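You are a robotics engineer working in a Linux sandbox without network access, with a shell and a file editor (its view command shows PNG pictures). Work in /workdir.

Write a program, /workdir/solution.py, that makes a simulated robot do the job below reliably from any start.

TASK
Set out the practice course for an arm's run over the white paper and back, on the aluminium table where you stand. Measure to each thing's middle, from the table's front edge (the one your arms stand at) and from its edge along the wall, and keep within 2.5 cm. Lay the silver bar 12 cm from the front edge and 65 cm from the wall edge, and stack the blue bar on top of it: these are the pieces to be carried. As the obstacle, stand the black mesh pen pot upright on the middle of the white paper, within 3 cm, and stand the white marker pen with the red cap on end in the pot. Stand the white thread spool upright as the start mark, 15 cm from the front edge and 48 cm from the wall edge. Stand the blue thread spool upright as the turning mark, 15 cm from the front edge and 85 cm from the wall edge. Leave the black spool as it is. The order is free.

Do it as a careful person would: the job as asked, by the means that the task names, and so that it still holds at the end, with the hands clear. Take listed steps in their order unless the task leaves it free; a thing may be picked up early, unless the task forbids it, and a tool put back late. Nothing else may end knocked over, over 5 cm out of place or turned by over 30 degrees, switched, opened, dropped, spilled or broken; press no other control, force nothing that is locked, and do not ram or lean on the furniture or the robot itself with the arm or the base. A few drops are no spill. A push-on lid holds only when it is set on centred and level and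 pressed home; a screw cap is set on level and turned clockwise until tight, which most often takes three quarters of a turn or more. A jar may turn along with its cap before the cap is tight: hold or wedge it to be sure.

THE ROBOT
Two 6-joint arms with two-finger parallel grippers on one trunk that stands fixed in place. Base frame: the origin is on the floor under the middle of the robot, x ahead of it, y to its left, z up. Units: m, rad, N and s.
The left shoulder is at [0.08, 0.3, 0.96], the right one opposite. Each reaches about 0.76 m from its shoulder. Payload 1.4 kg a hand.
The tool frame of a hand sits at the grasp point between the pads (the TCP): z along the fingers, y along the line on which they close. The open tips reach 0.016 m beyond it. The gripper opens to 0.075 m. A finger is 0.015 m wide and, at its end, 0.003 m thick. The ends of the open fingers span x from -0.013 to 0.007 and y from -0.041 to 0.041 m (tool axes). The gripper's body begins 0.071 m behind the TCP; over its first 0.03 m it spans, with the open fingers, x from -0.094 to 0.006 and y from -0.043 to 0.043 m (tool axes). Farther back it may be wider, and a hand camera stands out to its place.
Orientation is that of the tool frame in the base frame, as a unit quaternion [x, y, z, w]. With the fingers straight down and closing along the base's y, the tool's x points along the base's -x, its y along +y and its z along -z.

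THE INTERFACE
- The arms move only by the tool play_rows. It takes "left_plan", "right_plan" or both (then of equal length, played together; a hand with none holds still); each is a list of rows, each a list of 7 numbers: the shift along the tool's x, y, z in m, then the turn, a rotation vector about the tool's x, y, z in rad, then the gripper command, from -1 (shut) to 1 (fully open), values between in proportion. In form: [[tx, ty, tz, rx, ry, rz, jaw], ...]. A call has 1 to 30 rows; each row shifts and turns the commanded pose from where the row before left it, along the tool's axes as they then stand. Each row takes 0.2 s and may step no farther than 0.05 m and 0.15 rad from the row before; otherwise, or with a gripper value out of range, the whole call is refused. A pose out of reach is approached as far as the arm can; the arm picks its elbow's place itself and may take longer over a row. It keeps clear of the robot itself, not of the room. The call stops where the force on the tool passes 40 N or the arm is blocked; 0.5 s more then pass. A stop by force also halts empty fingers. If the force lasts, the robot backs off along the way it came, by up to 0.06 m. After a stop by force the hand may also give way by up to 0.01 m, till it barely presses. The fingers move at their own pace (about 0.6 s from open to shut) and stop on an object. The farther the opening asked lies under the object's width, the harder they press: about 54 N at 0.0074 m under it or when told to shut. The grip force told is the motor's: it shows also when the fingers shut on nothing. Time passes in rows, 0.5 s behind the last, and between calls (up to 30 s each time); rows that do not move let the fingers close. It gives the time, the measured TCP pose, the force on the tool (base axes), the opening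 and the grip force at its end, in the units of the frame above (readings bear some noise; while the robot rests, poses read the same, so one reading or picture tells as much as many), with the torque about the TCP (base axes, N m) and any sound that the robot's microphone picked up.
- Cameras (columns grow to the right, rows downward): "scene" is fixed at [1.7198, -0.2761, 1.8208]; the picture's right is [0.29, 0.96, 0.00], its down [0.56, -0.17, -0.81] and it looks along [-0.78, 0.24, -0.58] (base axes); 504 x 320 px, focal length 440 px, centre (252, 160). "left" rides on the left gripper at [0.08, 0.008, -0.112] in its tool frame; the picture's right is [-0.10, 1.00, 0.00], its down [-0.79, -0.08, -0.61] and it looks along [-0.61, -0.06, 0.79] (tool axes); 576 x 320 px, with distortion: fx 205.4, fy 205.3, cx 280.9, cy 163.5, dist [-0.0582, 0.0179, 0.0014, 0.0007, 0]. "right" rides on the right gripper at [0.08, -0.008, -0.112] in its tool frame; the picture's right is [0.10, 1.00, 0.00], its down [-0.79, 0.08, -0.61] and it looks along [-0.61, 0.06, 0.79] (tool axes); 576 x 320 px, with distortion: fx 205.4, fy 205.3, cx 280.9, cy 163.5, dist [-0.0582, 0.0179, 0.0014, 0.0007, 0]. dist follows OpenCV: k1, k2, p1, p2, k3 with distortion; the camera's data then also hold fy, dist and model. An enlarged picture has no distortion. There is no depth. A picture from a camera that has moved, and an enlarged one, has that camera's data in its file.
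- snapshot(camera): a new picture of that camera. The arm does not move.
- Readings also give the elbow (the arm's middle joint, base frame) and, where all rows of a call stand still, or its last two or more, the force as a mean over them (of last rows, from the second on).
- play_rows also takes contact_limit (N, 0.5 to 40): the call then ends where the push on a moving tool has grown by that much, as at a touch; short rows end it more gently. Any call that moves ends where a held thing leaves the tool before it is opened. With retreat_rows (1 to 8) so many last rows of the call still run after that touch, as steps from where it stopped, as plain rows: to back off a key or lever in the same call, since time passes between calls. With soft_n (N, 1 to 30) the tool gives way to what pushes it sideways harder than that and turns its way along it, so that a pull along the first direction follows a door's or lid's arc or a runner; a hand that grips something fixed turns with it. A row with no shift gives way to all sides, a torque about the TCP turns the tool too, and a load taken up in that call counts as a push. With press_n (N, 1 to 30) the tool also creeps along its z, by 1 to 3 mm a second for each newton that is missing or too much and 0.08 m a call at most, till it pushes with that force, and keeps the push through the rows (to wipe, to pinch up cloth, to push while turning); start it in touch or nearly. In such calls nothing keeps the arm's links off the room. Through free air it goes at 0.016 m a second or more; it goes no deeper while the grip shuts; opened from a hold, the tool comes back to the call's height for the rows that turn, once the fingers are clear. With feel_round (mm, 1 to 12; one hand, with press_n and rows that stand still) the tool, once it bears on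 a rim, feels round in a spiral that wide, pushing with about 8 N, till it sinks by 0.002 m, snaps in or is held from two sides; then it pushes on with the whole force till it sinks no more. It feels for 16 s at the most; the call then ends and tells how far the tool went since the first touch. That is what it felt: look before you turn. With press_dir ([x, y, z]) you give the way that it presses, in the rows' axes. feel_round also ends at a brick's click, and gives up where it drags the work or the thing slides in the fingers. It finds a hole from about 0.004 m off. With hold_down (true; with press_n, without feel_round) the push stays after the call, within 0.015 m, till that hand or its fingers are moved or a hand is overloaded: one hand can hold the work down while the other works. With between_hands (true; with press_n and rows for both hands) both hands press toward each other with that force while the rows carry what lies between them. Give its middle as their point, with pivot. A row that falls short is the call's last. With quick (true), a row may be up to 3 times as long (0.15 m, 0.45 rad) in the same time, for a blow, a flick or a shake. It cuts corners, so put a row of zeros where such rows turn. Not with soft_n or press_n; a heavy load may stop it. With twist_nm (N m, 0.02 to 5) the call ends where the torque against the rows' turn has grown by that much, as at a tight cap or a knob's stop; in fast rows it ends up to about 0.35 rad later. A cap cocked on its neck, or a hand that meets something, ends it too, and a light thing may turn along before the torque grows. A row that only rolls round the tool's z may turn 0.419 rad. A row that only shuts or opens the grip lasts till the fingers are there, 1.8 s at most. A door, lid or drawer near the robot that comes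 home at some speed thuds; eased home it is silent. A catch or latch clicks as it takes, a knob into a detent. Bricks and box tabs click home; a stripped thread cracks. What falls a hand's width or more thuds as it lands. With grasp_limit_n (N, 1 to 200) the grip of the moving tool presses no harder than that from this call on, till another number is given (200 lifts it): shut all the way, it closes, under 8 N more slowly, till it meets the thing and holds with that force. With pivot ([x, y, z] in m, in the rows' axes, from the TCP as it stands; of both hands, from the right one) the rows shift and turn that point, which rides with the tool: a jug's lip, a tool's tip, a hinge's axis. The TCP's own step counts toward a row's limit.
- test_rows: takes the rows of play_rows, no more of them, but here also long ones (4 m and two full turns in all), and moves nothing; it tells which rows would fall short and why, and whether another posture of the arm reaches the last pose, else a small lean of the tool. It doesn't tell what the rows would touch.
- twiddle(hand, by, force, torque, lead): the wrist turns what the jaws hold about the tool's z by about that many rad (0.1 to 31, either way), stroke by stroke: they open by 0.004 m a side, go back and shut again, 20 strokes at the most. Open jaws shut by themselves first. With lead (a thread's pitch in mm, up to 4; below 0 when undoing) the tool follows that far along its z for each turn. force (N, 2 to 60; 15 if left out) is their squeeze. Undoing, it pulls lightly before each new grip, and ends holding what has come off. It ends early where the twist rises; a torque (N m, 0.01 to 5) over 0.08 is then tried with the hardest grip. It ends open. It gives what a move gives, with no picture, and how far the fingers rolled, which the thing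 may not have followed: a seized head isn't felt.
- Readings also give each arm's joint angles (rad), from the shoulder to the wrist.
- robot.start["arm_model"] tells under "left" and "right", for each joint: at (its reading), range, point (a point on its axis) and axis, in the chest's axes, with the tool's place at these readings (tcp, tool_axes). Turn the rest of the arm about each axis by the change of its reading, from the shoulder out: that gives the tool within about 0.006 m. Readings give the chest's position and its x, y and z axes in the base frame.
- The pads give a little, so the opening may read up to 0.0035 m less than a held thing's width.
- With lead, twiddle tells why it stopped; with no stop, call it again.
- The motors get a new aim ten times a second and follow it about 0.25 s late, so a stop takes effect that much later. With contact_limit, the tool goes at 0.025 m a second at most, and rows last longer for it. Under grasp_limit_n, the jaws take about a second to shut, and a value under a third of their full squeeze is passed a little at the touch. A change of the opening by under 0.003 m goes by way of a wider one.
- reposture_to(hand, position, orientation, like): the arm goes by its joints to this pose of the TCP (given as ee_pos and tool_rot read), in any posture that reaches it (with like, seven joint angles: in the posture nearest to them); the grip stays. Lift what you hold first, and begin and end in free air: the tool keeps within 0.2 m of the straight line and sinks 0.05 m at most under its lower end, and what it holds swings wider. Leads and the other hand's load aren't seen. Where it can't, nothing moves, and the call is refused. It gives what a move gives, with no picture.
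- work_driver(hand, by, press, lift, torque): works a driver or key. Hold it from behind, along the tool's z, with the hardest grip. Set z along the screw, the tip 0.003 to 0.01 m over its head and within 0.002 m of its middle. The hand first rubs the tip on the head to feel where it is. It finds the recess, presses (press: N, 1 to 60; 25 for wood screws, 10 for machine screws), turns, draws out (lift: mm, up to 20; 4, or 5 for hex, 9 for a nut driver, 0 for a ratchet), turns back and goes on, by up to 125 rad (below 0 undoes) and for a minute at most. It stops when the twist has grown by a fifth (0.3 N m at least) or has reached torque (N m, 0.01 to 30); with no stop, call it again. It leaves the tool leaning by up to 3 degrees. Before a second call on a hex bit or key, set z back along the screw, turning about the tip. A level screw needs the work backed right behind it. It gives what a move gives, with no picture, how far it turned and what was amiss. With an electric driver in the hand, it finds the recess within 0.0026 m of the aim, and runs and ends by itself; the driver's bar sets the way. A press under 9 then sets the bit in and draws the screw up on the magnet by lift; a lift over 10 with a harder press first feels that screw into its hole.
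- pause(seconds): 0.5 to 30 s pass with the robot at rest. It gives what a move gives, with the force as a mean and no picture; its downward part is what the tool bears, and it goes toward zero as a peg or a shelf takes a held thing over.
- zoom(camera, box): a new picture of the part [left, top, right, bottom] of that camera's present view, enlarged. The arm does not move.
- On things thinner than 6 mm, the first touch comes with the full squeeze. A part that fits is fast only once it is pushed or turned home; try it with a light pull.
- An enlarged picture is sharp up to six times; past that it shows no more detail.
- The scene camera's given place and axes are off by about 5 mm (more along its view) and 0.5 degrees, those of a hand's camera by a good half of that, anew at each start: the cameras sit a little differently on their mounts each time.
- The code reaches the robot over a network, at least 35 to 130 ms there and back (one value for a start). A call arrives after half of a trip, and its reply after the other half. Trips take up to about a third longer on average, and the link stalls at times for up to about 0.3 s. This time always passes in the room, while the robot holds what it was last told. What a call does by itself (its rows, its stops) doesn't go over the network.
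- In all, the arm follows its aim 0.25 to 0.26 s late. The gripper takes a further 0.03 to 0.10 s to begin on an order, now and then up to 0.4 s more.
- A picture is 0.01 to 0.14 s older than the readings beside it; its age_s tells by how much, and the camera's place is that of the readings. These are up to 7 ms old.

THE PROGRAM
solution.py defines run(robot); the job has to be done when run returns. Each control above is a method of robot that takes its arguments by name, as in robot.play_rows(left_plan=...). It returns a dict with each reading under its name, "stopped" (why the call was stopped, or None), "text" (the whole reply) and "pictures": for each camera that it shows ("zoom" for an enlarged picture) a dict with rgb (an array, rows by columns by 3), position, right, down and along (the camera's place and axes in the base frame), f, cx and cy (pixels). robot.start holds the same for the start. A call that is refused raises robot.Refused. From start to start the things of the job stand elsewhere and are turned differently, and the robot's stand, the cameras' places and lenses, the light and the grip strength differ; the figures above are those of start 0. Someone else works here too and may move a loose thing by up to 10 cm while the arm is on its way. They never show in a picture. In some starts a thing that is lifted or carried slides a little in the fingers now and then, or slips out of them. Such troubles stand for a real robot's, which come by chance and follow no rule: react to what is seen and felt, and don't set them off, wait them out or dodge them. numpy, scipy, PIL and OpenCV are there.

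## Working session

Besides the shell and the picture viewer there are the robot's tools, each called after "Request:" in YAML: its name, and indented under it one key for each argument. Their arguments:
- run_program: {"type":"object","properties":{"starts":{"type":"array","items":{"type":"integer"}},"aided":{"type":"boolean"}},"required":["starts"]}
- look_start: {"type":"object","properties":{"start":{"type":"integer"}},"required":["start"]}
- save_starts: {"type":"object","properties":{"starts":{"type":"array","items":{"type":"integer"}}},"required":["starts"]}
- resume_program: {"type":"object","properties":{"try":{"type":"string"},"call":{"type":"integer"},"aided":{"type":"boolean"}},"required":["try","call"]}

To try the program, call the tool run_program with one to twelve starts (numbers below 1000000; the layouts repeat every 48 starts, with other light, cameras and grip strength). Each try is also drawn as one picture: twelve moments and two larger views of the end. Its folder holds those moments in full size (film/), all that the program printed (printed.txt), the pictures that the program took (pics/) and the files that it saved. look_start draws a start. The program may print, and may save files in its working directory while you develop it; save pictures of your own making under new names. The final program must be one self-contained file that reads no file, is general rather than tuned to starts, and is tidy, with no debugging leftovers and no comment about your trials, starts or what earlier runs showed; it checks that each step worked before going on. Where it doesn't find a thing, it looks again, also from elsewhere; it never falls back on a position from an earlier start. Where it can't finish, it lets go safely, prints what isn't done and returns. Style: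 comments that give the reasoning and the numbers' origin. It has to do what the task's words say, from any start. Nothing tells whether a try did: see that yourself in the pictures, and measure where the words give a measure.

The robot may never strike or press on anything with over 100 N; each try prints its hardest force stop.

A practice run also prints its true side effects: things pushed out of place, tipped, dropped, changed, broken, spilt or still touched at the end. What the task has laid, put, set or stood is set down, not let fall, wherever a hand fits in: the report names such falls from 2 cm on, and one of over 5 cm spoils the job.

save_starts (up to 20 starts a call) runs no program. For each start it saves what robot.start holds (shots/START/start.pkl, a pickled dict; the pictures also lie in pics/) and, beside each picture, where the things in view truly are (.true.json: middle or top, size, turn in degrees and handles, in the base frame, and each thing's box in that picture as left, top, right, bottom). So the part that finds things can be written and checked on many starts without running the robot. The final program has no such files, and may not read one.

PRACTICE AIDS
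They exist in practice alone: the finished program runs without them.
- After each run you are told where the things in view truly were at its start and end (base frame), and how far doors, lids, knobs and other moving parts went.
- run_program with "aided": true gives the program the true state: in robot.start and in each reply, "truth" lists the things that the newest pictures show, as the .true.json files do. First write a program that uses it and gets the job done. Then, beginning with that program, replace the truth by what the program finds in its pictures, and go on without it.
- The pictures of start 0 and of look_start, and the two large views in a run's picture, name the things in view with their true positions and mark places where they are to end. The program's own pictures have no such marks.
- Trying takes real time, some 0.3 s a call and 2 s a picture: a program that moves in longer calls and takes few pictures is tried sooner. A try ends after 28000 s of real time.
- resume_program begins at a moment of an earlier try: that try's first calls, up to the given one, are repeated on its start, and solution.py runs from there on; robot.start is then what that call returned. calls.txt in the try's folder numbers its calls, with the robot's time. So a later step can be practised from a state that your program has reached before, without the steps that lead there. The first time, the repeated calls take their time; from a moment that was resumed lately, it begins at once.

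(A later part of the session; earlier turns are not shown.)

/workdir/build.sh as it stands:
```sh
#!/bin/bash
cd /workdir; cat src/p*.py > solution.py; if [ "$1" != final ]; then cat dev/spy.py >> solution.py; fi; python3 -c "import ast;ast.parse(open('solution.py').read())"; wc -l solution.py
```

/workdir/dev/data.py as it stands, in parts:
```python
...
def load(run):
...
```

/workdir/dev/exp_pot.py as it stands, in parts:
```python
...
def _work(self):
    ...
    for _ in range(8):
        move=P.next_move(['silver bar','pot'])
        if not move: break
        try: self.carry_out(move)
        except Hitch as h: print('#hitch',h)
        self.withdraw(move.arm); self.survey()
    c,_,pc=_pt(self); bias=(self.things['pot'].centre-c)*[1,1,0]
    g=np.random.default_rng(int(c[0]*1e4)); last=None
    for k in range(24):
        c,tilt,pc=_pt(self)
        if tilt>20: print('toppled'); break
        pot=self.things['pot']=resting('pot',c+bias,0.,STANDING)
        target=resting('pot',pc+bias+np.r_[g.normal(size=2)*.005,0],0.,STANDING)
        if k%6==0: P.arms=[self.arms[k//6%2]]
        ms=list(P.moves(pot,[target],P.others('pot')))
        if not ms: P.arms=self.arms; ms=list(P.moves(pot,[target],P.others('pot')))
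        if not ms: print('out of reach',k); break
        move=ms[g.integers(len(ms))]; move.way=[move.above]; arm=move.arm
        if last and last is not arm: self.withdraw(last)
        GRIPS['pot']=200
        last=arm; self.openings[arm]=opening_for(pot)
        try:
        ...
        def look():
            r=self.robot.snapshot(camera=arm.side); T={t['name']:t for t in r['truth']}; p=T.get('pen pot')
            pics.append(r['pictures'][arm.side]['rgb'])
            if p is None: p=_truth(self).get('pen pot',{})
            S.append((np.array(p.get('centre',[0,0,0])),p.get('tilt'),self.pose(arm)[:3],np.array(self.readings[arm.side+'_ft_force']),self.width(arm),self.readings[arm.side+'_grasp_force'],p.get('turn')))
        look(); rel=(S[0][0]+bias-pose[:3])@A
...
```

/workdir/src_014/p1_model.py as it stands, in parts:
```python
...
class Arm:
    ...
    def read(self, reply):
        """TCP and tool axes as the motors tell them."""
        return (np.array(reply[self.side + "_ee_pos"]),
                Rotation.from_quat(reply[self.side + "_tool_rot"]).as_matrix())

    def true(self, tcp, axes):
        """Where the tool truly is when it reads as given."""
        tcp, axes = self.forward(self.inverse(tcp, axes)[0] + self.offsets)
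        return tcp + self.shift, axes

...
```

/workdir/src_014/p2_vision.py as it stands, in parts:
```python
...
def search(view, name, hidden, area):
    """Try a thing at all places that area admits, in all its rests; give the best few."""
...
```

```bash
cd /workdir; python3 -c "
import json;d=json.load(open('shots/1/pics/000_scene.true.json'));print(json.dumps(d)[:1500])"; ls -la --time-style=full-iso runs/017*/dbg.txt runs/017*/film.png
```

```text
{"time_s": 0.0, "things": [{"name": "raw aluminium bar", "centre": [0.667, 0.05, 0.863], "size": [0.025, 0.105, 0.025], "yaw": -87.0, "tilt": 0, "foot_top_z": [0.85, 0.875], "box": [273, 113, 290, 127]}, {"name": "aluminium table top", "top": [0.822, 0.096, 0.85], "size": [1.196, 1.019], "yaw": -90.0}, {"name": "finished anodised bar", "centre": [0.544, 0.287, 0.862], "size": [0.025, 0.105, 0.025], "yaw": 40.0, "tilt": 0, "foot_top_z": [0.85, 0.875], "box": [290, 80, 295, 95]}, {"name": "pen pot", "centre": [0.598, -0.197, 0.899], "size": [0.08, 0.08, 0.098], "yaw": -89.0, "tilt": 0, "foot_top_z": [0.85, 0.948], "box": [234, 123, 250, 145]}, {"name": "sheet of paper", "centre": [0.668, 0.052, 0.85], "corners": [[0.775, -0.088, 0.85], [0.777, 0.191, 0.85], [0.561, 0.192, 0.85], [0.559, -0.087, 0.85]], "top_z": 0.85, "box": [252, 99, 310, 147]}, {"name": "marker pen", "centre": [0.381, 0.201, 0.859], "size": [0.135, 0.02, 0.018], "yaw": -148.0, "tilt": 0, "foot_top_z": [0.85, 0.868], "box": [254, 78, 275, 85]}, {"name": "part-used thread spool", "centre": [0.41, -0.114, 0.895], "size": [0.057, 0.057, 0.09], "yaw": 13.0, "tilt": 0, "foot_top_z": [0.85, 0.94], "box": [226, 100, 236, 115]}, {"name": "part-used thread spool", "centre": [0.468, -0.236, 0.895], "size": [0.045, 0.045, 0.09], "yaw": -15.0, "tilt": 0, "foot_top_z":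 [0.85, 0.94], "box": [217, 118, 226, 132]}, {"name": "thread spool", "centre": [0.597, 0.445, 0.895], "size": [0.071, 0.071, 0.09], "yaw": -90.0, "tilt": 0, 
-rw-r--r-- 1 agent agent  106999 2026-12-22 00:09:38.405887230 +0000 runs/017_start1/dbg.txt
-rw-r--r-- 1 agent agent 1191226 1970-01-01 00:00:00.000000000 +0000 runs/017_start1/film.png
-rw-r--r-- 1 agent agent   48307 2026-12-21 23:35:53.265978177 +0000 runs/017_start11/dbg.txt
-rw-r--r-- 1 agent agent 1269061 1970-01-01 00:00:00.000000000 +0000 runs/017_start11/film.png
-rw-r--r-- 1 agent agent   64797 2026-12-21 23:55:27.953925423 +0000 runs/017_start18/dbg.txt
-rw-r--r-- 1 agent agent 1319144 1970-01-01 00:00:00.000000000 +0000 runs/017_start18/film.png
-rw-r--r-- 1 agent agent   90960 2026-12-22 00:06:55.641894540 +0000 runs/017_start29/dbg.txt
-rw-r--r-- 1 agent agent 1279551 1970-01-01 00:00:00.000000000 +0000 runs/017_start29/film.png
-rw-r--r-- 1 agent agent  103918 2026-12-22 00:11:27.301882340 +0000 runs/017_start3/dbg.txt
-rw-r--r-- 1 agent agent 1294676 1970-01-01 00:00:00.000000000 +0000 runs/017_start3/film.png
-rw-r--r-- 1 agent agent  102614 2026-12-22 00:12:06.241880591 +0000 runs/017_start6/dbg.txt
-rw-r--r-- 1 agent agent 1322033 1970-01-01 00:00:00.000000000 +0000 runs/017_start6/film.png
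```

```bash
cd /workdir; sed -i "s/range(24)/range(9)/; s/p.get('turn')/p.get('yaw')/; s/if k%6==0: P.arms=\[self.arms\[k\/\/6%2\]\]/if k%5==0: P.arms=[self.arms[k\/\/5%2]]/" dev/exp_pot.py; ./build.sh; cat dev/exp_pot.py >> solution.py; grep -n "k%5\|range(9)" dev/exp_pot.py
```

```text
1800 solution.py
17:    for k in range(9):
22:        if k%5==0: P.arms=[self.arms[k//5%2]]
```

Request:
run_program:
  starts: [1,11,18,29,3,6,49,59,66,77]
  aided: true

```text
start 1: the program ran to its end; ended at 491 s after 475 calls; force stops 0; side effects: paper was pushed out of place; picture: runs/018_start1/film.png
truly, at the start (base frame, m): raw aluminium bar middle [0.667, 0.05, 0.863], turned -87.0 degrees; aluminium table top top [0.822, 0.096, 0.85], turned -90.0 degrees; finished anodised bar middle [0.544, 0.287, 0.862], turned 40.0 degrees; pen pot middle [0.598, -0.197, 0.899], turned -89.0 degrees; sheet of paper middle [0.668, 0.052, 0.85]; marker pen middle [0.381, 0.201, 0.859], turned -148.0 degrees; part-used thread spool middle [0.41, -0.114, 0.895], turned 13.0 degrees; part-used thread spool middle [0.468, -0.236, 0.895], turned -15.0 degrees; thread spool middle [0.597, 0.445, 0.895], turned -90.0 degrees; computer plug middle [0.38, -0.6, 0.838], turned -90.0 degrees; power lead middle [0.586, -0.601, 0.836]
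truly, at the end (base frame, m): raw aluminium bar middle [0.429, 0.042, 0.863], turned -90.0 degrees; aluminium table top top [0.822, 0.096, 0.85], turned -90.0 degrees; finished anodised bar middle [0.544, 0.287, 0.862], turned 40.0 degrees; pen pot middle [0.581, 0.059, 0.899], turned -105.0 degrees; sheet of paper middle [0.591, 0.05, 0.85]; marker pen middle [0.381, 0.201, 0.859], turned -148.0 degrees; part-used thread spool middle [0.41, -0.114, 0.895], turned 13.0 degrees; part-used thread spool middle [0.468, -0.236, 0.895], turned -15.0 degrees; thread spool middle [0.597, 0.445, 0.895], turned -90.0 degrees
truly, parts that move: main switch turns from 0 (shut) to 90 (open) degrees: 90 at the start, 90 to 90 on the way, 90 at the end
Not in place: blue bar, white spool, pot, blue spool, marker

start 11: the program ran to its end; ended at 602 s after 548 calls; force stops 0; side effects: paper was pushed out of place; picture: runs/018_start11/film.png
truly, at the start (base frame, m): raw aluminium bar middle [0.668, 0.096, 0.863], turned -87.0 degrees; aluminium table top top [0.822, 0.146, 0.85], turned -90.0 degrees; finished anodised bar middle [0.585, 0.362, 0.862], turned -63.0 degrees; pen pot middle [0.582, -0.187, 0.899], turned -173.0 degrees; sheet of paper middle [0.668, 0.102, 0.85]; marker pen middle [0.431, 0.158, 0.859], turned -162.0 degrees; part-used thread spool middle [0.404, -0.024, 0.895], turned -115.0 degrees; part-used thread spool middle [0.433, -0.249, 0.895], turned 110.0 degrees; computer plug middle [0.38, -0.55, 0.838], turned -90.0 degrees; thread spool middle [0.597, 0.495, 0.895], turned -90.0 degrees; main switch middle [0.22, 0.58, 0.748], turned to 90.0 degrees (shut 0.0, open 90.0); power lead middle [0.586, -0.551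, 0.836]; keyboard lead middle [0.624, -0.603, 0.82]
truly, at the end (base frame, m): raw aluminium bar middle [0.431, 0.092, 0.862], turned -89.0 degrees; aluminium table top top [0.822, 0.146, 0.85], turned -90.0 degrees; finished anodised bar middle [0.585, 0.362, 0.862], turned -63.0 degrees; pen pot middle [0.586, 0.087, 0.899], turned -99.0 degrees; sheet of paper middle [0.593, 0.087, 0.85]; marker pen middle [0.431, 0.158, 0.859], turned -161.0 degrees; part-used thread spool middle [0.404, -0.024, 0.895], turned -115.0 degrees; part-used thread spool middle [0.433, -0.249, 0.895], turned 110.0 degrees; main switch middle [0.22, 0.58, 0.748], turned to 90.0 degrees (shut 0.0, open 90.0)
truly, parts that move: main switch turns from 0 (shut) to 90 (open) degrees: 90 at the start, 90 to 90 on the way, 90 at the end; feeder ram slides from 0 (shut) to 124 (open) mm: 0 at the start, 0 to 0 on the way, 0 at the end
Not in place: blue bar, white spool, pot, blue spool, marker

start 18: the program ran to its end; ended at 657 s after 565 calls; force stops 0; side effects: paper was pushed out of place; picture: runs/018_start18/film.png
truly, at the start (base frame, m): raw aluminium bar middle [0.663, 0.093, 0.863], turned -88.0 degrees; aluminium table top top [0.822, 0.146, 0.85], turned -90.0 degrees; finished anodised bar middle [0.621, 0.372, 0.862], turned -28.0 degrees; pen pot middle [0.68, -0.159, 0.899], turned -179.0 degrees; sheet of paper middle [0.668, 0.102, 0.85]; marker pen middle [0.446, 0.161, 0.859], turned 98.0 degrees; part-used thread spool middle [0.413, -0.125, 0.895], turned -22.0 degrees; part-used thread spool middle [0.452, -0.335, 0.895], turned 123.0 degrees; computer plug middle [0.38, -0.55, 0.838], turned -90.0 degrees; thread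 spool middle [0.597, 0.495, 0.895], turned -90.0 degrees; power lead middle [0.586, -0.551, 0.836]; keyboard lead middle [0.624, -0.603, 0.82]
truly, at the end (base frame, m): raw aluminium bar middle [0.434, 0.088, 0.862], turned -91.0 degrees; aluminium table top top [0.822, 0.146, 0.85], turned -90.0 degrees; finished anodised bar middle [0.621, 0.372, 0.862], turned -28.0 degrees; pen pot middle [0.598, 0.101, 0.899], turned -166.0 degrees; sheet of paper middle [0.595, 0.106, 0.85]; marker pen middle [0.429, 0.381, 0.859], turned 22.0 degrees; part-used thread spool middle [0.413, -0.125, 0.895], turned -22.0 degrees; part-used thread spool middle [0.452, -0.335, 0.895], turned 123.0 degrees; thread spool middle [0.597, 0.495, 0.895], turned -90.0 degrees
truly, parts that move: main switch turns from 0 (shut) to 90 (open) degrees: 90 at the start, 90 to 90 on the way, 90 at the end; feeder ram slides from 0 (shut) to 124 (open) mm: 0 at the start, 0 to 0 on the way, 0 at the end
Not in place: blue bar, white spool, pot, blue spool, marker

start 29: the program ran to its end; ended at 529 s after 470 calls; force stops 0; side effects: paper was pushed out of place; picture: runs/018_start29/film.png
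truly, at the start (base frame, m): raw aluminium bar middle [0.665, 0.049, 0.863], turned -87.0 degrees; aluminium table top top [0.822, 0.096, 0.85], turned -90.0 degrees; finished anodised bar middle [0.592, 0.272, 0.862], turned 58.0 degrees; pen pot middle [0.604, -0.2, 0.899], turned 179.0 degrees; sheet of paper middle [0.668, 0.052, 0.85]; marker pen middle [0.419, 0.142, 0.859], turned 32.0 degrees; part-used thread spool middle [0.422, -0.067, 0.895], turned -139.0 degrees; part-used thread spool middle [0.48, -0.215, 0.895], turned -43.0 degrees; thread spool middle [0.597, 0.445, 0.895], turned -90.0 degrees; computer plug middle [0.38, -0.6, 0.838], turned -90.0 degrees; power lead middle [0.586, -0.601, 0.836]; keyboard lead middle [0.624, -0.653, 0.82]
truly, at the end (base frame, m): raw aluminium bar middle [0.43, 0.047, 0.862], turned -90.0 degrees; aluminium table top top [0.822, 0.096, 0.85], turned -90.0 degrees; finished anodised bar middle [0.592, 0.272, 0.863], turned 58.0 degrees; pen pot middle [0.586, 0.087, 0.899], turned 109.0 degrees; sheet of paper middle [0.587, 0.086, 0.85]; marker pen middle [0.419, 0.142, 0.859], turned 32.0 degrees; part-used thread spool middle [0.422, -0.067, 0.895], turned -139.0 degrees; part-used thread spool middle [0.48, -0.215, 0.895], turned -43.0 degrees; thread spool middle [0.597, 0.445, 0.895], turned -90.0 degrees
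truly, parts that move: main switch turns from 0 (shut) to 90 (open) degrees: 90 at the start, 90 to 90 on the way, 90 at the end; feeder ram slides from 0 (shut) to 124 (open) mm: 0 at the start, 0 to 0 on the way, 0 at the end
Not in place: blue bar, white spool, pot, blue spool, marker

start 3: the program ran to its end; ended at 546 s after 499 calls; force stops 0; side effects: paper was pushed out of place; picture: runs/018_start3/film.png
truly, at the start (base frame, m): raw aluminium bar middle [0.67, 0.096, 0.863], turned -87.0 degrees; aluminium table top top [0.822, 0.146, 0.85], turned -90.0 degrees; finished anodised bar middle [0.557, 0.392, 0.862], turned -83.0 degrees; pen pot middle [0.559, -0.186, 0.899], turned -172.0 degrees; sheet of paper middle [0.668, 0.102, 0.85]; marker pen middle [0.423, 0.233, 0.859], turned 70.0 degrees; part-used thread spool middle [0.432, -0.074, 0.895], turned 25.0 degrees; part-used thread spool middle [0.448, -0.351, 0.895], turned -12.0 degrees; computer plug middle [0.38, -0.55, 0.838], turned -90.0 degrees; thread spool middle [0.597, 0.495, 0.895], turned -90.0 degrees; main switch middle [0.22, 0.58, 0.748], turned to 90.0 degrees (shut 0.0, open 90.0); power lead middle [0.586, -0.551, 0.836]; keyboard lead middle [0.624, -0.603, 0.82]
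truly, at the end (base frame, m): raw aluminium bar middle [0.429, 0.095, 0.863], turned -90.0 degrees; aluminium table top top [0.822, 0.146, 0.85], turned -90.0 degrees; finished anodised bar middle [0.557, 0.392, 0.862], turned -83.0 degrees; pen pot middle [0.6, 0.115, 0.899], turned -97.0 degrees; sheet of paper middle [0.594, 0.118, 0.85]; marker pen middle [0.423, 0.233, 0.859], turned 70.0 degrees; part-used thread spool middle [0.432, -0.074, 0.895], turned 25.0 degrees; part-used thread spool middle [0.448, -0.351, 0.895], turned -12.0 degrees; main switch middle [0.22, 0.58, 0.748], turned to 90.0 degrees (shut 0.0, open 90.0); thread spool middle [0.597, 0.495, 0.895], turned -90.0 degrees
truly, parts that move: main switch turns from 0 (shut) to 90 (open) degrees: 90 at the start, 90 to 90 on the way, 90 at the end; feeder ram slides from 0 (shut) to 124 (open) mm: 0 at the start, 0 to 0 on the way, 0 at the end
Not in place: blue bar, white spool, pot, blue spool, marker

start 6: the program ran to its end; ended at 518 s after 458 calls; force stops 0; side effects: paper was pushed out of place; picture: runs/018_start6/film.png
truly, at the start (base frame, m): raw aluminium bar middle [0.663, 0.104, 0.863], turned -88.0 degrees; aluminium table top top [0.822, 0.146, 0.85], turned -90.0 degrees; finished anodised bar middle [0.608, 0.304, 0.862], turned 141.0 degrees; pen pot middle [0.681, -0.122, 0.899], turned -6.0 degrees; sheet of paper middle [0.668, 0.102, 0.85]; marker pen middle [0.473, 0.206, 0.859], turned -91.0 degrees; part-used thread spool middle [0.411, -0.128, 0.895], turned 35.0 degrees; part-used thread spool middle [0.467, -0.346, 0.895], turned -102.0 degrees; computer plug middle [0.38, -0.55, 0.838], turned -90.0 degrees; thread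 spool middle [0.597, 0.495, 0.895], turned -90.0 degrees; power lead middle [0.586, -0.551, 0.836]; keyboard lead middle [0.624, -0.603, 0.82]
truly, at the end (base frame, m): raw aluminium bar middle [0.431, 0.094, 0.862], turned -90.0 degrees; aluminium table top top [0.822, 0.146, 0.85], turned -90.0 degrees; finished anodised bar middle [0.608, 0.304, 0.862], turned 141.0 degrees; pen pot middle [0.61, 0.1, 0.899], turned -30.0 degrees; sheet of paper middle [0.592, 0.099, 0.85]; marker pen middle [0.473, 0.206, 0.859], turned -91.0 degrees; part-used thread spool middle [0.411, -0.128, 0.895], turned 35.0 degrees; part-used thread spool middle [0.467, -0.346, 0.895], turned -102.0 degrees
truly, parts that move: main switch turns from 0 (shut) to 90 (open) degrees: 90 at the start, 90 to 90 on the way, 90 at the end
Not in place: blue bar, white spool, pot, blue spool, marker

start 49: the program ran to its end; ended at 296 s after 261 calls; force stops 0; side effects: pen pot tipped; picture: runs/018_start49/film.png
truly, at the start (base frame, m): raw aluminium bar middle [0.667, 0.05, 0.863], turned -87.0 degrees; aluminium table top top [0.822, 0.096, 0.85], turned -90.0 degrees; finished anodised bar middle [0.544, 0.287, 0.862], turned 40.0 degrees; pen pot middle [0.598, -0.197, 0.899], turned -89.0 degrees; sheet of paper middle [0.668, 0.052, 0.85]; marker pen middle [0.381, 0.201, 0.859], turned -148.0 degrees; part-used thread spool middle [0.41, -0.114, 0.895], turned 13.0 degrees; part-used thread spool middle [0.468, -0.236, 0.895], turned -15.0 degrees; thread spool middle [0.597, 0.445, 0.895], turned -90.0 degrees; computer plug middle [0.38, -0.6, 0.838], turned -90.0 degrees; power lead middle [0.586, -0.601, 0.836]
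truly, at the end (base frame, m): raw aluminium bar middle [0.432, 0.039, 0.862], turned -90.0 degrees; aluminium table top top [0.822, 0.096, 0.85], turned -90.0 degrees; finished anodised bar middle [0.544, 0.287, 0.862], turned 40.0 degrees; pen pot middle [0.66, 0.051, 0.89], turned -38.0 degrees; sheet of paper middle [0.639, 0.057, 0.85]; marker pen middle [0.381, 0.201, 0.859], turned -148.0 degrees; part-used thread spool middle [0.41, -0.114, 0.895], turned 13.0 degrees; part-used thread spool middle [0.468, -0.236, 0.895], turned -15.0 degrees; computer plug middle [0.38, -0.6, 0.838], turned -90.0 degrees; thread spool middle [0.597, 0.445, 0.895], turned -90.0 degrees
truly, parts that move: main switch turns from 0 (shut) to 90 (open) degrees: 90 at the start, 90 to 90 on the way, 90 at the end
toppled
Not in place: blue bar, white spool, blue spool, marker

start 59: the program ran to its end; ended at 515 s after 478 calls; force stops 0; side effects: paper was pushed out of place; picture: runs/018_start59/film.png
truly, at the start (base frame, m): raw aluminium bar middle [0.668, 0.096, 0.863], turned -87.0 degrees; aluminium table top top [0.822, 0.146, 0.85], turned -90.0 degrees; finished anodised bar middle [0.585, 0.362, 0.862], turned -63.0 degrees; pen pot middle [0.582, -0.187, 0.899], turned -173.0 degrees; sheet of paper middle [0.668, 0.102, 0.85]; marker pen middle [0.431, 0.158, 0.859], turned -162.0 degrees; part-used thread spool middle [0.404, -0.024, 0.895], turned -115.0 degrees; part-used thread spool middle [0.433, -0.249, 0.895], turned 110.0 degrees; computer plug middle [0.38, -0.55, 0.838], turned -90.0 degrees; thread spool middle [0.597, 0.495, 0.895], turned -90.0 degrees; main switch middle [0.22, 0.58, 0.748], turned to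 90.0 degrees (shut 0.0, open 90.0); power lead middle [0.586, -0.551, 0.836]; keyboard lead middle [0.624, -0.603, 0.82]
truly, at the end (base frame, m): raw aluminium bar middle [0.434, 0.088, 0.862], turned -90.0 degrees; aluminium table top top [0.822, 0.146, 0.85], turned -90.0 degrees; finished anodised bar middle [0.585, 0.362, 0.862], turned -63.0 degrees; pen pot middle [0.634, 0.096, 0.899], turned -147.0 degrees; sheet of paper middle [0.616, 0.08, 0.85]; part-used thread spool middle [0.404, -0.024, 0.895], turned -115.0 degrees; part-used thread spool middle [0.433, -0.249, 0.895], turned 110.0 degrees; main switch middle [0.22, 0.58, 0.748], turned to 90.0 degrees (shut 0.0, open 90.0)
truly, parts that move: main switch turns from 0 (shut) to 90 (open) degrees: 90 at the start, 90 to 90 on the way, 90 at the end; feeder ram slides from 0 (shut) to 124 (open) mm: 0 at the start, 0 to 0 on the way, 0 at the end
Not in place: blue bar, white spool, pot, blue spool, marker

start 66: the program ran to its end; ended at 455 s after 324 calls; force stops 0; side effects: pen pot tipped; picture: runs/018_start66/film.png
truly, at the start (base frame, m): raw aluminium bar middle [0.663, 0.093, 0.863], turned -88.0 degrees; aluminium table top top [0.822, 0.146, 0.85], turned -90.0 degrees; finished anodised bar middle [0.621, 0.372, 0.862], turned -28.0 degrees; pen pot middle [0.68, -0.159, 0.899], turned -179.0 degrees; sheet of paper middle [0.668, 0.102, 0.85]; marker pen middle [0.446, 0.161, 0.859], turned 98.0 degrees; part-used thread spool middle [0.413, -0.125, 0.895], turned -22.0 degrees; part-used thread spool middle [0.452, -0.335, 0.895], turned 123.0 degrees; computer plug middle [0.38, -0.55, 0.838], turned -90.0 degrees; thread spool middle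 [0.597, 0.495, 0.895], turned -90.0 degrees; power lead middle [0.586, -0.551, 0.836]; keyboard lead middle [0.624, -0.603, 0.82]
truly, at the end (base frame, m): raw aluminium bar middle [0.427, 0.088, 0.862], turned -92.0 degrees; aluminium table top top [0.822, 0.146, 0.85], turned -90.0 degrees; finished anodised bar middle [0.621, 0.372, 0.862], turned -28.0 degrees; pen pot middle [0.656, -0.032, 0.89], turned -83.0 degrees; sheet of paper middle [0.638, 0.086, 0.85]; marker pen middle [0.432, 0.379, 0.859], turned 22.0 degrees; part-used thread spool middle [0.413, -0.125, 0.895], turned -22.0 degrees; part-used thread spool middle [0.452, -0.335, 0.895], turned 123.0 degrees; computer plug middle [0.38, -0.55, 0.838], turned -90.0 degrees
truly, parts that move: main switch turns from 0 (shut) to 90 (open) degrees: 90 at the start, 90 to 90 on the way, 90 at the end; feeder ram slides from 0 (shut) to 124 (open) mm: 0 at the start, 0 to 0 on the way, 0 at the end
toppled
Not in place: blue bar, white spool, pot, blue spool, marker

start 77: the program ran to its end; ended at 731 s after 706 calls; force stops 0; side effects: paper was pushed out of place; picture: runs/018_start77/film.png
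truly, at the start (base frame, m): raw aluminium bar middle [0.665, 0.049, 0.863], turned -87.0 degrees; aluminium table top top [0.822, 0.096, 0.85], turned -90.0 degrees; finished anodised bar middle [0.592, 0.272, 0.862], turned 58.0 degrees; pen pot middle [0.604, -0.2, 0.899], turned 179.0 degrees; sheet of paper middle [0.668, 0.052, 0.85]; marker pen middle [0.419, 0.142, 0.859], turned 32.0 degrees; part-used thread spool middle [0.422, -0.067, 0.895], turned -139.0 degrees; part-used thread spool middle [0.48, -0.215, 0.895], turned -43.0 degrees; thread spool middle [0.597, 0.445, 0.895], turned -90.0 degrees; power lead middle [0.586, -0.601, 0.836]; keyboard lead middle [0.624, -0.653, 0.82]
truly, at the end (base frame, m): raw aluminium bar middle [0.431, 0.042, 0.862], turned -90.0 degrees; aluminium table top top [0.822, 0.096, 0.85], turned -90.0 degrees; finished anodised bar middle [0.592, 0.272, 0.862], turned 58.0 degrees; pen pot middle [0.595, 0.089, 0.899], turned 154.0 degrees; sheet of paper middle [0.591, 0.083, 0.85]; marker pen middle [0.419, 0.142, 0.859], turned 32.0 degrees; part-used thread spool middle [0.422, -0.067, 0.895], turned -139.0 degrees; part-used thread spool middle [0.48, -0.215, 0.895], turned -43.0 degrees; thread spool middle [0.597, 0.445, 0.895], turned -90.0 degrees
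truly, parts that move: main switch turns from 0 (shut) to 90 (open) degrees: 90 at the start, 90 to 90 on the way, 90 at the end
Not in place: blue bar, white spool, pot, blue spool, marker
```

```bash
cd /workdir; grep -c CYC runs/018*/dbg.txt | tr '\n' ' '; grep -h -A8 "EVENT" runs/018*/dbg.txt | cut -c1-130; echo; grep -h -A8 "#CYC [12]" runs/018_start1/dbg.txt | cut -c1-130; ls runs/018*/c*_0.png
```

```text
runs/018_start1/dbg.txt:9 runs/018_start11/dbg.txt:9 runs/018_start18/dbg.txt:9 runs/018_start29/dbg.txt:9 runs/018_start3/dbg.txt:9 runs/018_start49/dbg.txt:2 runs/018_start59/dbg.txt:9 runs/018_start6/dbg.txt:9 runs/018_start66/dbg.txt:0 runs/018_start77/dbg.txt:9 #EVENT CYC 2 l y-19 t44 h88 low -7 rel [ -7. -37. -30.] tilt 1 turn -124.0
#    STEP w7.9 g34 pot [1. 0. 0.] tilt 1 hand [ 0.1 -0.2  0. ] F [-1.1 -0.3 -0.7]
#    STEP w7.9 g55 pot [0. 0. 0.] tilt 1 hand [-0.  -0.2  0. ] F [-1.8 -0.1 -1.3]
#    STEP w10.9 g0 pot [  2.  -2. -15.] tilt 0 hand [0.8 0.7 0.9] F [ 0.7 -0.1  0.1]
#    STEP w14.8 g0 pot [0. 0. 0.] tilt 0 hand [-0.   0.1 -0. ] F [-3.9 -0.3 -1.6]
#    STEP w19.8 g0 pot [0. 0. 0.] tilt 0 hand [0.1 0.1 0.1] F [-3.1 -0.4 -1. ]
#    STEP w26.1 g0 pot [0. 0. 0.] tilt 0 hand [ 0.4 -0.4  0.7] F [-4.  -0.6 -1.5]
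#    STEP w33.9 g0 pot [0. 0. 0.] tilt 0 hand [-0.  -0.5  0.1] F [0.7 0.1 0.1]
#    STEP w33.9 g0 pot [0. 0. 0.] tilt 0 hand [-24.5  -1.   67.3] F [8.5 1.  1.9]
--
#EVENT CYC 6 r y39 t65 h96 low 5 rel [  1.  39. -49.] tilt 3 turn -106.0
#    STEP w7.7 g35 pot [0. 0. 2.] tilt 4 hand [ 0.3 -0.1  1.6] F [-7.4  1.  -2.1]
#    STEP w6.5 g0 pot [  5.  -3. -18.] tilt 0 hand [ 0.3 -0.4  1.2] F [-4.1  0.1 -1.2]
#    STEP w10.6 g0 pot [0. 0. 0.] tilt 0 hand [1.5 0.5 3.5] F [-4.7  0.3 -1. ]
#    STEP w14.8 g0 pot [0. 0. 0.] tilt 0 hand [-0.   0.4  0. ] F [-2.  -1.  -0.4]
#    STEP w19.4 g0 pot [0. 0. 0.] tilt 0 hand [0.1 0.3 0.1] F [-0.1 -0.6 -0.1]
#    STEP w25.8 g0 pot [0. 0. 0.] tilt 0 hand [ 0.  -0.4 -0. ] F [-1.8  0.4 -1. ]
#    STEP w33.9 g0 pot [0. 0. 0.] tilt 0 hand [ 0.   0.4 -0. ] F [-0.2  0.2 -0.2]
#    STEP w33.9 g0 pot [0. 0. 0.] tilt 0 hand [-38.7  -0.8  58.2] F [9.4 0.3 1.5]
--
#EVENT CYC 1 l y-23 t55 h92 low 1 rel [ -1.  36. -43.] tilt 3 turn -93.0
#    STEP w6.6 g19 pot [ 0. -1.  2.] tilt 2 hand [0.4 0.2 2.4] F [-7.3  0.1 -2.5]
#    STEP w6.5 g0 pot [ 17.   4. -21.] tilt 90 hand [ 4.2 -0.7  6. ] F [2.5 0.9 1.2]
#    STEP w10.5 g0 pot [0. 0. 0.] tilt 90 hand [0.  0.4 0. ] F [-2.3  0.3  0. ]
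#    STEP w15.0 g0 pot [0. 0. 0.] tilt 90 hand [ 0.1  0.1 -0. ] F [-1.7 -0.5 -1.1]
#    STEP w19.7 g0 pot [0. 0. 0.] tilt 90 hand [-0.   0.1  0.1] F [-2.   0.  -0.5]
#    STEP w25.6 g0 pot [0. 0. 0.] tilt 90 hand [0. 0. 0.] F [0.5 0.5 0.2]
#    STEP w33.8 g0 pot [0. 0. 0.] tilt 90 hand [-0.  -0.2 -0. ] F [0.2 0.4 0.5]
#    STEP w33.8 g0 pot [0. 0. 0.] tilt 90 hand [-39.7  -1.3  62.9] F [ 2.6 -0.5 -0.8]
--
#EVENT CYC 5 r y21 t73 h100 low nan rel [ -2.  37. -52.] tilt 1 turn -137.0
#    STEP w7.3 g34 pot [0. 0. 0.] tilt 1 hand [ 0.1 -0.1 -0.1] F [ 7.6  1.9 -0.7]
#    STEP w8.2 g0 pot [  2.   2. -15.] tilt 0 hand [1.3 0.5 3.7] F [-0.9 -1.  -0.9]
#    STEP w11.0 g0 pot [0. 0. 0.] tilt 0 hand [1.4 0.7 5.9] F [ 5.2  1.  -0.7]
#    STEP w15.3 g0 pot [0. 0. 0.] tilt 0 hand [ 0.1 -0.   0.3] F [ 4.9  2.  -1. ]
#    STEP w19.9 g0 pot [0. 0. 0.] tilt 0 hand [ 0.2 -0.1  3.7] F [-2.6 -0.6 -1.2]
#    STEP w26.4 g0 pot [0. 0. 0.] tilt 0 hand [0.2 0.6 0.7] F [ 4.8  1.6 -0.6]
#    STEP w34.5 g0 pot [0. 0. 0.] tilt 0 hand [ 0.  -0.4 -1.1] F [8.7 2.1 0.3]
#    STEP w34.5 g0 pot [0. 0. 0.] tilt 0 hand [-45.3   0.2  58.7] F [ 3.7  0.6 -1.4]

#CYC 1 l y-24 t58 h92 low 1 rel [  0.  37. -41.] tilt 5 turn -88.0
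#    STEP w6.4 g24 pot [-2.  0.  0.] tilt 4 hand [-2.3  0.4 -0.5] F [-7.   0.8 -1. ]
#    STEP w8.5 g0 pot [-1. -3. -3.] tilt 0 hand [1.7 0.4 2.5] F [-1.1  0.1 -0.5]
#    STEP w11.6 g0 pot [0. 0. 0.] tilt 0 hand [ 0.1  0.  -0. ] F [3.4 0.1 1.6]
#    STEP w15.5 g0 pot [0. 0. 0.] tilt 0 hand [0. 0. 0.] F [ 2.2 -0.6  1.2]
#    STEP w20.5 g0 pot [0. 0. 0.] tilt 0 hand [0. 0. 0.] F [ 1.2 -0.1  0.6]
#    STEP w26.5 g0 pot [0. 0. 0.] tilt 0 hand [-0.1 -0.  -0.1] F [ 1.8 -0.8  0.4]
#    STEP w34.5 g0 pot [0. 0. 0.] tilt 0 hand [0. 0. 0.] F [ 1.4 -0.7  0.3]
#    STEP w34.5 g0 pot [0. 0. 0.] tilt 0 hand [-32.6  -0.5  62. ] F [ 9.9 -0.8  1.5]
--
#CYC 2 l y-24 t55 h92 low 2 rel [ -2.  35. -42.] tilt 3 turn -86.0
#    STEP w6.4 g24 pot [-1. -0.  0.] tilt 3 hand [-0.4 -0.2  0.4] F [-7.2  0.5 -2.8]
#    STEP w8.1 g0 pot [  3.  -1. -12.] tilt 0 hand [ 2.7 -0.2  4.4] F [-3.9  0.2 -1.1]
#    STEP w10.8 g0 pot [0. 0. 0.] tilt 0 hand [0.  0.2 0. ] F [-3.2  0.4 -0.6]
#    STEP w15.1 g0 pot [0. 0. 0.] tilt 0 hand [0.1 0.1 0.1] F [-3.9  0.1 -0.9]
#    STEP w20.1 g0 pot [0. 0. 0.] tilt 0 hand [ 0.1  0.1 -0. ] F [-3.3  0.8 -1.7]
#    STEP w26.1 g0 pot [0. 0. 0.] tilt 0 hand [0.1 0.  0.1] F [-4.2  0.9 -0.8]
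#    STEP w34.2 g0 pot [0. 0. 0.] tilt 0 hand [-0.   0.   0.1] F [-3.9 -0.1 -1.5]
#    STEP w34.2 g0 pot [0. 0. 0.] tilt 0 hand [-30.7   1.1  64.7] F [ 8.5 -0.4  1.2]
runs/018_start1/c00_0.png
runs/018_start1/c01_0.png
runs/018_start11/c00_0.png
runs/018_start11/c01_0.png
runs/018_start11/c02_0.png
runs/018_start18/c00_0.png
runs/018_start18/c01_0.png
runs/018_start29/c00_0.png
runs/018_start29/c01_0.png
runs/018_start3/c00_0.png
runs/018_start3/c01_0.png
runs/018_start3/c06_0.png
runs/018_start49/c00_0.png
runs/018_start49/c01_0.png
runs/018_start59/c00_0.png
runs/018_start59/c01_0.png
runs/018_start59/c05_0.png
runs/018_start6/c00_0.png
runs/018_start6/c01_0.png
runs/018_start77/c00_0.png
runs/018_start77/c01_0.png
```

```bash
cd /workdir; python3 -c "
import cv2,numpy as np
I=[cv2.imread(f'runs/018_start49/c01_{i}.png') for i in (0,1,2,7)]
cv2.imwrite('dev/o.png',cv2.resize(np.vstack([np.hstack(I[:2]),np.hstack(I[2:])]),None,fx=1.4,fy=1.4,interpolation=cv2.INTER_CUBIC))"; grep -B14 "EVENT CYC 1" runs/018_start49/dbg.txt | cut -c1-150 | head -9; grep -n "MOVE\|LOWERED\|fingers\|MAP\|hitch" runs/018_start66/dbg.txt | cut -c1-220 | tail -12
```

```text
  #227 l go [0.633 0.02  0.939] y-23 t55 err(ahead,side,up)[ 0.4 -0.2  4.5] [-0.1  0.5] F[-6.7  5.  -1.3] w6.3 g55  CL
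  #228 l go [0.633 0.02  0.934] y-23 t55 err(ahead,side,up)[ 2.6 -0.3  9.9] [-0.1  1.3] F[-5.2  2.8  1.5] w6.3 g55  CL
  #229 l go [0.635 0.019 0.97 ] y-23 t56 err(ahead,side,up)[ -3.6   1.3 -18.1] [-0. -2.] F[-6.6  2.5 -2.5] w6.3 g55  
  #229 LOWERED 1.4
  #230 l fingers 0.004  -> w6.6 grip 18.7 z0.9545 F[-6.7  2.9 -2.5]
  #231 l fingers 0.007  -> w6.5 grip 0.1 z0.9605 F[ 2.7 -0.1  1.2]
  #232 l fingers 0.011  -> w10.5 grip 0.0 z0.9605 F[-2.   1.2  0. ]
  #233 l fingers 0.015  -> w15.0 grip 0.1 z0.9605 F[-1.8  0.2 -1.1]
  #234 l fingers 0.020  -> w19.7 grip 0.0 z0.9606 F[-1.8  0.8 -0.5]
97:#175 MOVE 0s right pot(0.383,0.891) -> pot(0.359,0.630) tilt 72/72 way 1 h3
104:  #188 r fingers 0.000 20 -> w4.5 grip 19.3 z0.9549 F[1.1 0.9 1.7]
120:  #209 LOWERED 7.2
121:  #210 r fingers 0.034  -> w33.8 grip 0.1 z0.9573 F[0.5 0.2 0.4]
128:  #217 r fingers 0.075  -> w74.7 grip 0.0 z1.0331 F[-0.9  2.4 -1.9]
141:#251 MAP 2s paper(0.346,0.635) black s(0.281,0.240) blue sp(0.160,1.075) blue ba(0.307,0.362,63) marker(0.119,0.360,22) white s(0.115,0.865) pot(0.366,0.620) silver (0.123,0.651,178) 
142:#251 MOVE 1s left pot(0.366,0.620) -> pot(0.346,0.635) tilt 50/50 way 1 h3
149:  #264 l fingers 0.000 20 -> w6.9 grip 24.1 z0.9393 F[-7.5  1.8 -0.1]
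160:  #280 LOWERED 1.6
161:  #281 l fingers 0.034  -> w33.6 grip 0.1 z0.9514 F[-3.   1.  -1.3]
167:  #287 l fingers 0.075  -> w74.6 grip 0.0 z1.0272 F[ 1.  -1.  -0.5]
181:#322 MAP 17s paper(0.334,0.648) black s(0.281,0.240) blue sp(0.160,1.075) blue ba(0.307,0.362,63) marker(0.118,0.360,22) white s(0.115,0.865) silver (0.123,0.651,178) pot(0.356,0.766,-172,lean90) 
```

View /workdir/dev/o.png

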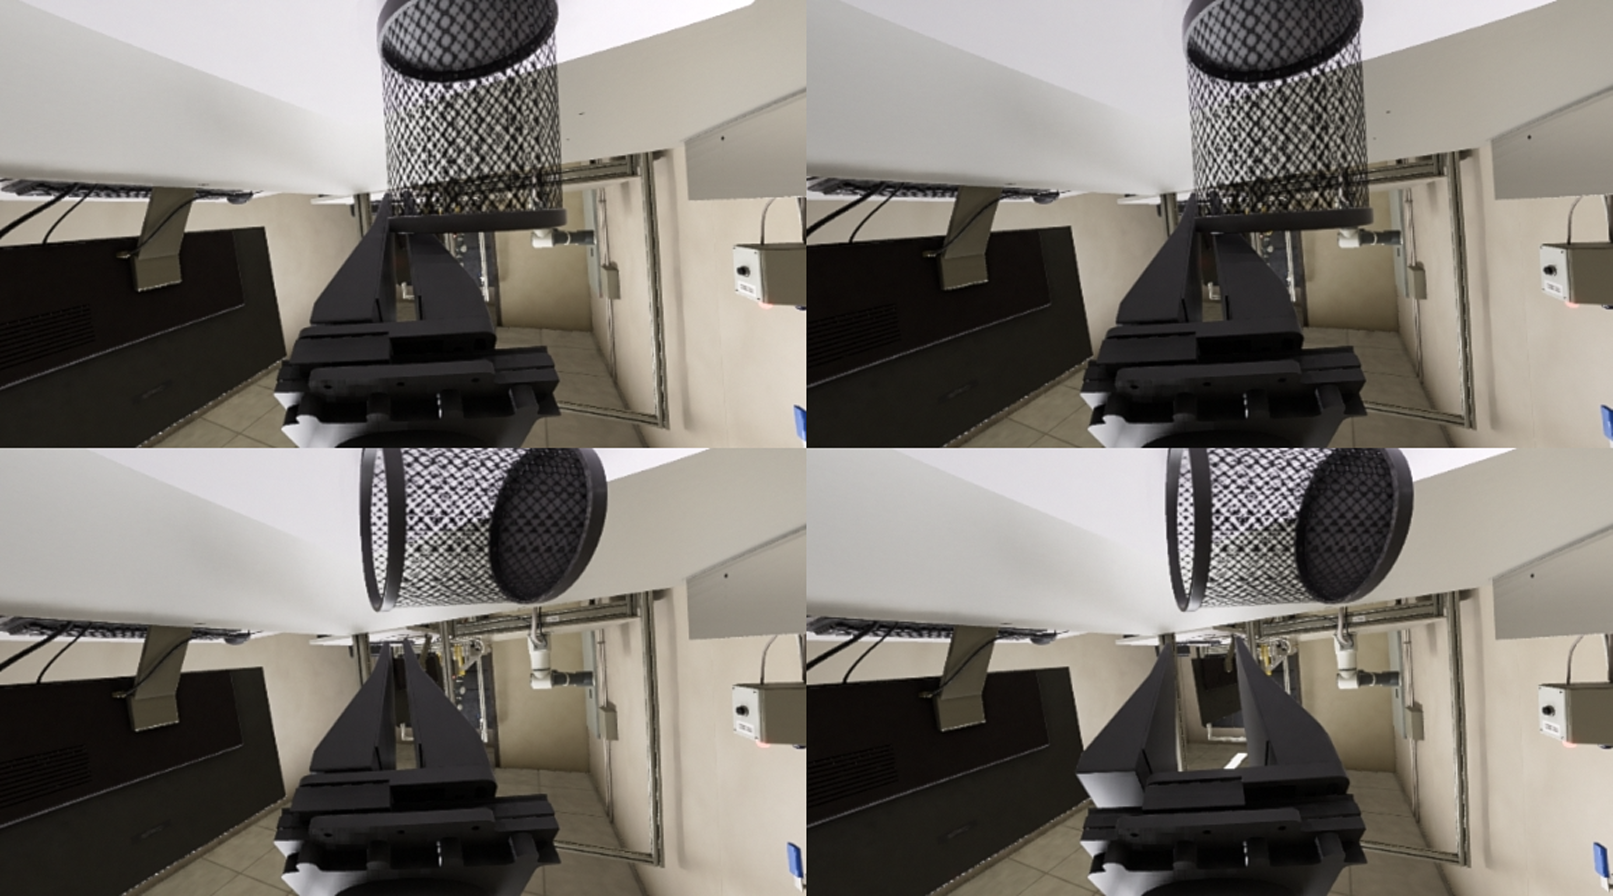

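```bash
cd /workdir; cat > dev/t32.py <<'E'
import re,sys,glob,numpy as np
R=[]
for f in sorted(glob.glob('runs/01[67]*/dbg.txt')):
    L=open(f).read().split('\n')
    for i,l in enumerate(L):
        if 'CYC' in l:
            m=re.search(r'CYC (\d+) (V\d )?(\w) y(\S+) t(\S+) h(\S+) low (\S+) rel \[([^\]]*)\] tilt (\S+) paper \[([^\]]*)\] (.*)',l)
            mv=[(np.array(a.split(),float),float(b)) for a,b in re.findall(r'\[([^\]]*)\]/(\S+)',m[11])]
            k=len(mv)-3; d=mv[k][0]; fin=mv[-1][1]
            h=-sum(a[2] for a,b in mv[k:])-(9 if 60<fin<120 else 0)
            tilt=float(m[9]) if k==0 else mv[0][1]
            R.append((np.hypot(*d[:2]),h,tilt,h-40*np.sin(np.radians(tilt)),*np.array(m[10].split(),float),f[7]=='6'))
R=np.array(R); ev=R[:,0]>15
for name,col,edges in (('height',1,[-5,0.5,1.5,2.5,4.5,7.5,12,40]),('tilt',2,[-.5,.5,1.5,2.5,3.5,5.5,20]),('edge gap',3,[-9,-1,.5,1.5,3,6,10,40])):
    print(name,[(f'{a}..{b}',int(((R[:,col]>a)&(R[:,col]<=b)).sum()),int((ev&(R[:,col]>a)&(R[:,col]<=b)).sum())) for a,b in zip(edges,edges[1:])])
print(R[ev].round(1))
E
python3 dev/t32.py; grep -h "STEP" runs/018*/dbg.txt | grep -v "pot \[ *-\?[0-3]\. *-\?[0-3]\. " | cut -c1-90
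```

```text
height [('-5..0.5', 11, 0), ('0.5..1.5', 74, 5), ('1.5..2.5', 95, 4), ('2.5..4.5', 61, 8), ('4.5..7.5', 21, 2), ('7.5..12', 17, 4), ('12..40', 5, 1)]
tilt [('-0.5..0.5', 10, 0), ('0.5..1.5', 68, 6), ('1.5..2.5', 79, 7), ('2.5..3.5', 66, 4), ('3.5..5.5', 42, 5), ('5.5..20', 19, 2)]
edge gap [('-9..-1', 2, 0), ('-1..0.5', 191, 14), ('0.5..1.5', 45, 2), ('1.5..3', 10, 2), ('3..6', 14, 1), ('6..10', 15, 4), ('10..40', 7, 1)]
[[ 3.280e+01  1.000e+01  2.000e+00  8.600e+00 -3.000e+00  7.000e+00
   1.000e+00]
 [ 1.166e+02  2.000e+00  2.000e+00  6.000e-01  0.000e+00 -7.000e+00
   1.000e+00]
 [ 3.960e+01  4.000e+00  6.000e+00 -2.000e-01  1.200e+01 -3.000e+00
   1.000e+00]
 [ 1.583e+02  5.000e+00  7.000e+00  1.000e-01  2.300e+01 -9.000e+00
   1.000e+00]
 [ 2.850e+01  2.000e+00  3.000e+00 -1.000e-01  6.000e+00 -2.000e+00
   1.000e+00]
 [ 2.970e+01  1.000e+00  1.000e+00  3.000e-01 -9.000e+00  1.000e+00
   1.000e+00]
 [ 9.930e+01  3.000e+00  4.000e+00  2.000e-01  3.000e+00  1.300e+01
   1.000e+00]
 [ 1.800e+01  1.000e+00  1.000e+00  3.000e-01  1.100e+01  6.000e+00
   1.000e+00]
 [ 4.600e+01  8.000e+00  2.000e+00  6.600e+00 -6.000e+00  8.000e+00
   1.000e+00]
 [ 3.040e+01  3.000e+00  5.000e+00 -5.000e-01  1.200e+01 -1.500e+01
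   1.000e+00]
 [ 6.160e+01  9.000e+00  2.000e+00  7.600e+00 -6.000e+00  8.000e+00
   0.000e+00]
 [ 3.410e+01  3.000e+00  1.000e+00  2.300e+00  7.000e+00 -1.000e+00
   0.000e+00]
 [ 2.600e+01  4.000e+00  2.000e+00  2.600e+00 -6.000e+00 -2.000e+00
   0.000e+00]
 [ 2.250e+01  5.000e+00  1.000e+00  4.300e+00 -7.000e+00 -4.000e+00
   0.000e+00]
 [ 9.490e+01  1.000e+00  2.000e+00 -4.000e-01 -5.000e+00 -5.000e+00
   0.000e+00]
 [ 3.380e+01  1.700e+01  3.000e+00  1.490e+01  1.000e+01  6.000e+00
   0.000e+00]
 [ 4.200e+01  1.000e+00  1.000e+00  3.000e-01  2.000e+00  0.000e+00
   0.000e+00]
 [ 3.160e+01  2.000e+00  1.000e+00  1.300e+00 -5.000e+00 -6.000e+00
   0.000e+00]
 [ 3.640e+01  2.000e+00  3.000e+00 -1.000e-01 -6.000e+00  8.000e+00
   0.000e+00]
 [ 3.470e+01  1.000e+00  2.000e+00 -4.000e-01  4.000e+00  3.000e+00
   0.000e+00]
 [ 5.440e+01  3.000e+00  4.000e+00  2.000e-01 -7.000e+00  2.000e+00
   0.000e+00]
 [ 1.710e+01  3.000e+00  5.000e+00 -5.000e-01  1.400e+01  0.000e+00
   0.000e+00]
 [ 4.740e+01  3.000e+00  5.000e+00 -5.000e-01  1.100e+01 -1.600e+01
   0.000e+00]
 [ 6.330e+01  9.000e+00  3.000e+00  6.900e+00  2.000e+00  6.000e+00
   0.000e+00]]
#    STEP w7.6 g0 pot [ -6.  -1. -12.] tilt 0 hand [1.3 0.1 1.5] F [-0.2  0.  -1.7]
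#    STEP w6.6 g31 pot [ 4.  1. -2.] tilt 1 hand [3.7 0.  3. ] F [-8.5 -1.  -0.9]
#    STEP w7.5 g0 pot [ 5. -0. -4.] tilt 0 hand [ 1.3 -0.2  1.8] F [-3.1  0.4 -1.1]
#    STEP w7.1 g0 pot [-6. -1. -6.] tilt 0 hand [1.6 0.6 2.2] F [-4.6  0.3 -0.8]
#    STEP w7.5 g31 pot [-4. -1. -3.] tilt 1 hand [-3.8  0.2 -3.4] F [-6.9  0.7 -2.6]
#    STEP w6.5 g0 pot [  5.  -3. -18.] tilt 0 hand [ 0.3 -0.4  1.2] F [-4.1  0.1 -1.2]
#    STEP w6.8 g1 pot [-5.  1. -3.] tilt 0 hand [-0.3  0.5 -0.6] F [5.3 0.2 0.3]
#    STEP w6.5 g0 pot [ 17.   4. -21.] tilt 90 hand [ 4.2 -0.7  6. ] F [2.5 0.9 1.2]
#    STEP w6.9 g0 pot [ 5. -0. -6.] tilt 0 hand [ 3.7 -0.4  2.6] F [1.6 0.6 0.9]
#    STEP w7.5 g1 pot [ 4. -2. -1.] tilt 0 hand [ 1.9 -0.5  3. ] F [0.5 0.5 0.4]
#    STEP w6.8 g0 pot [13. -3. -2.] tilt 0 hand [ 5.8 -3.7 12.8] F [-1.7 -0.2  0.5]
#    STEP w4.0 g2 pot [-4. -3. -4.] tilt 0 hand [-0.3 -0.4  0.8] F [-2.8 -1.8  0. ]
```

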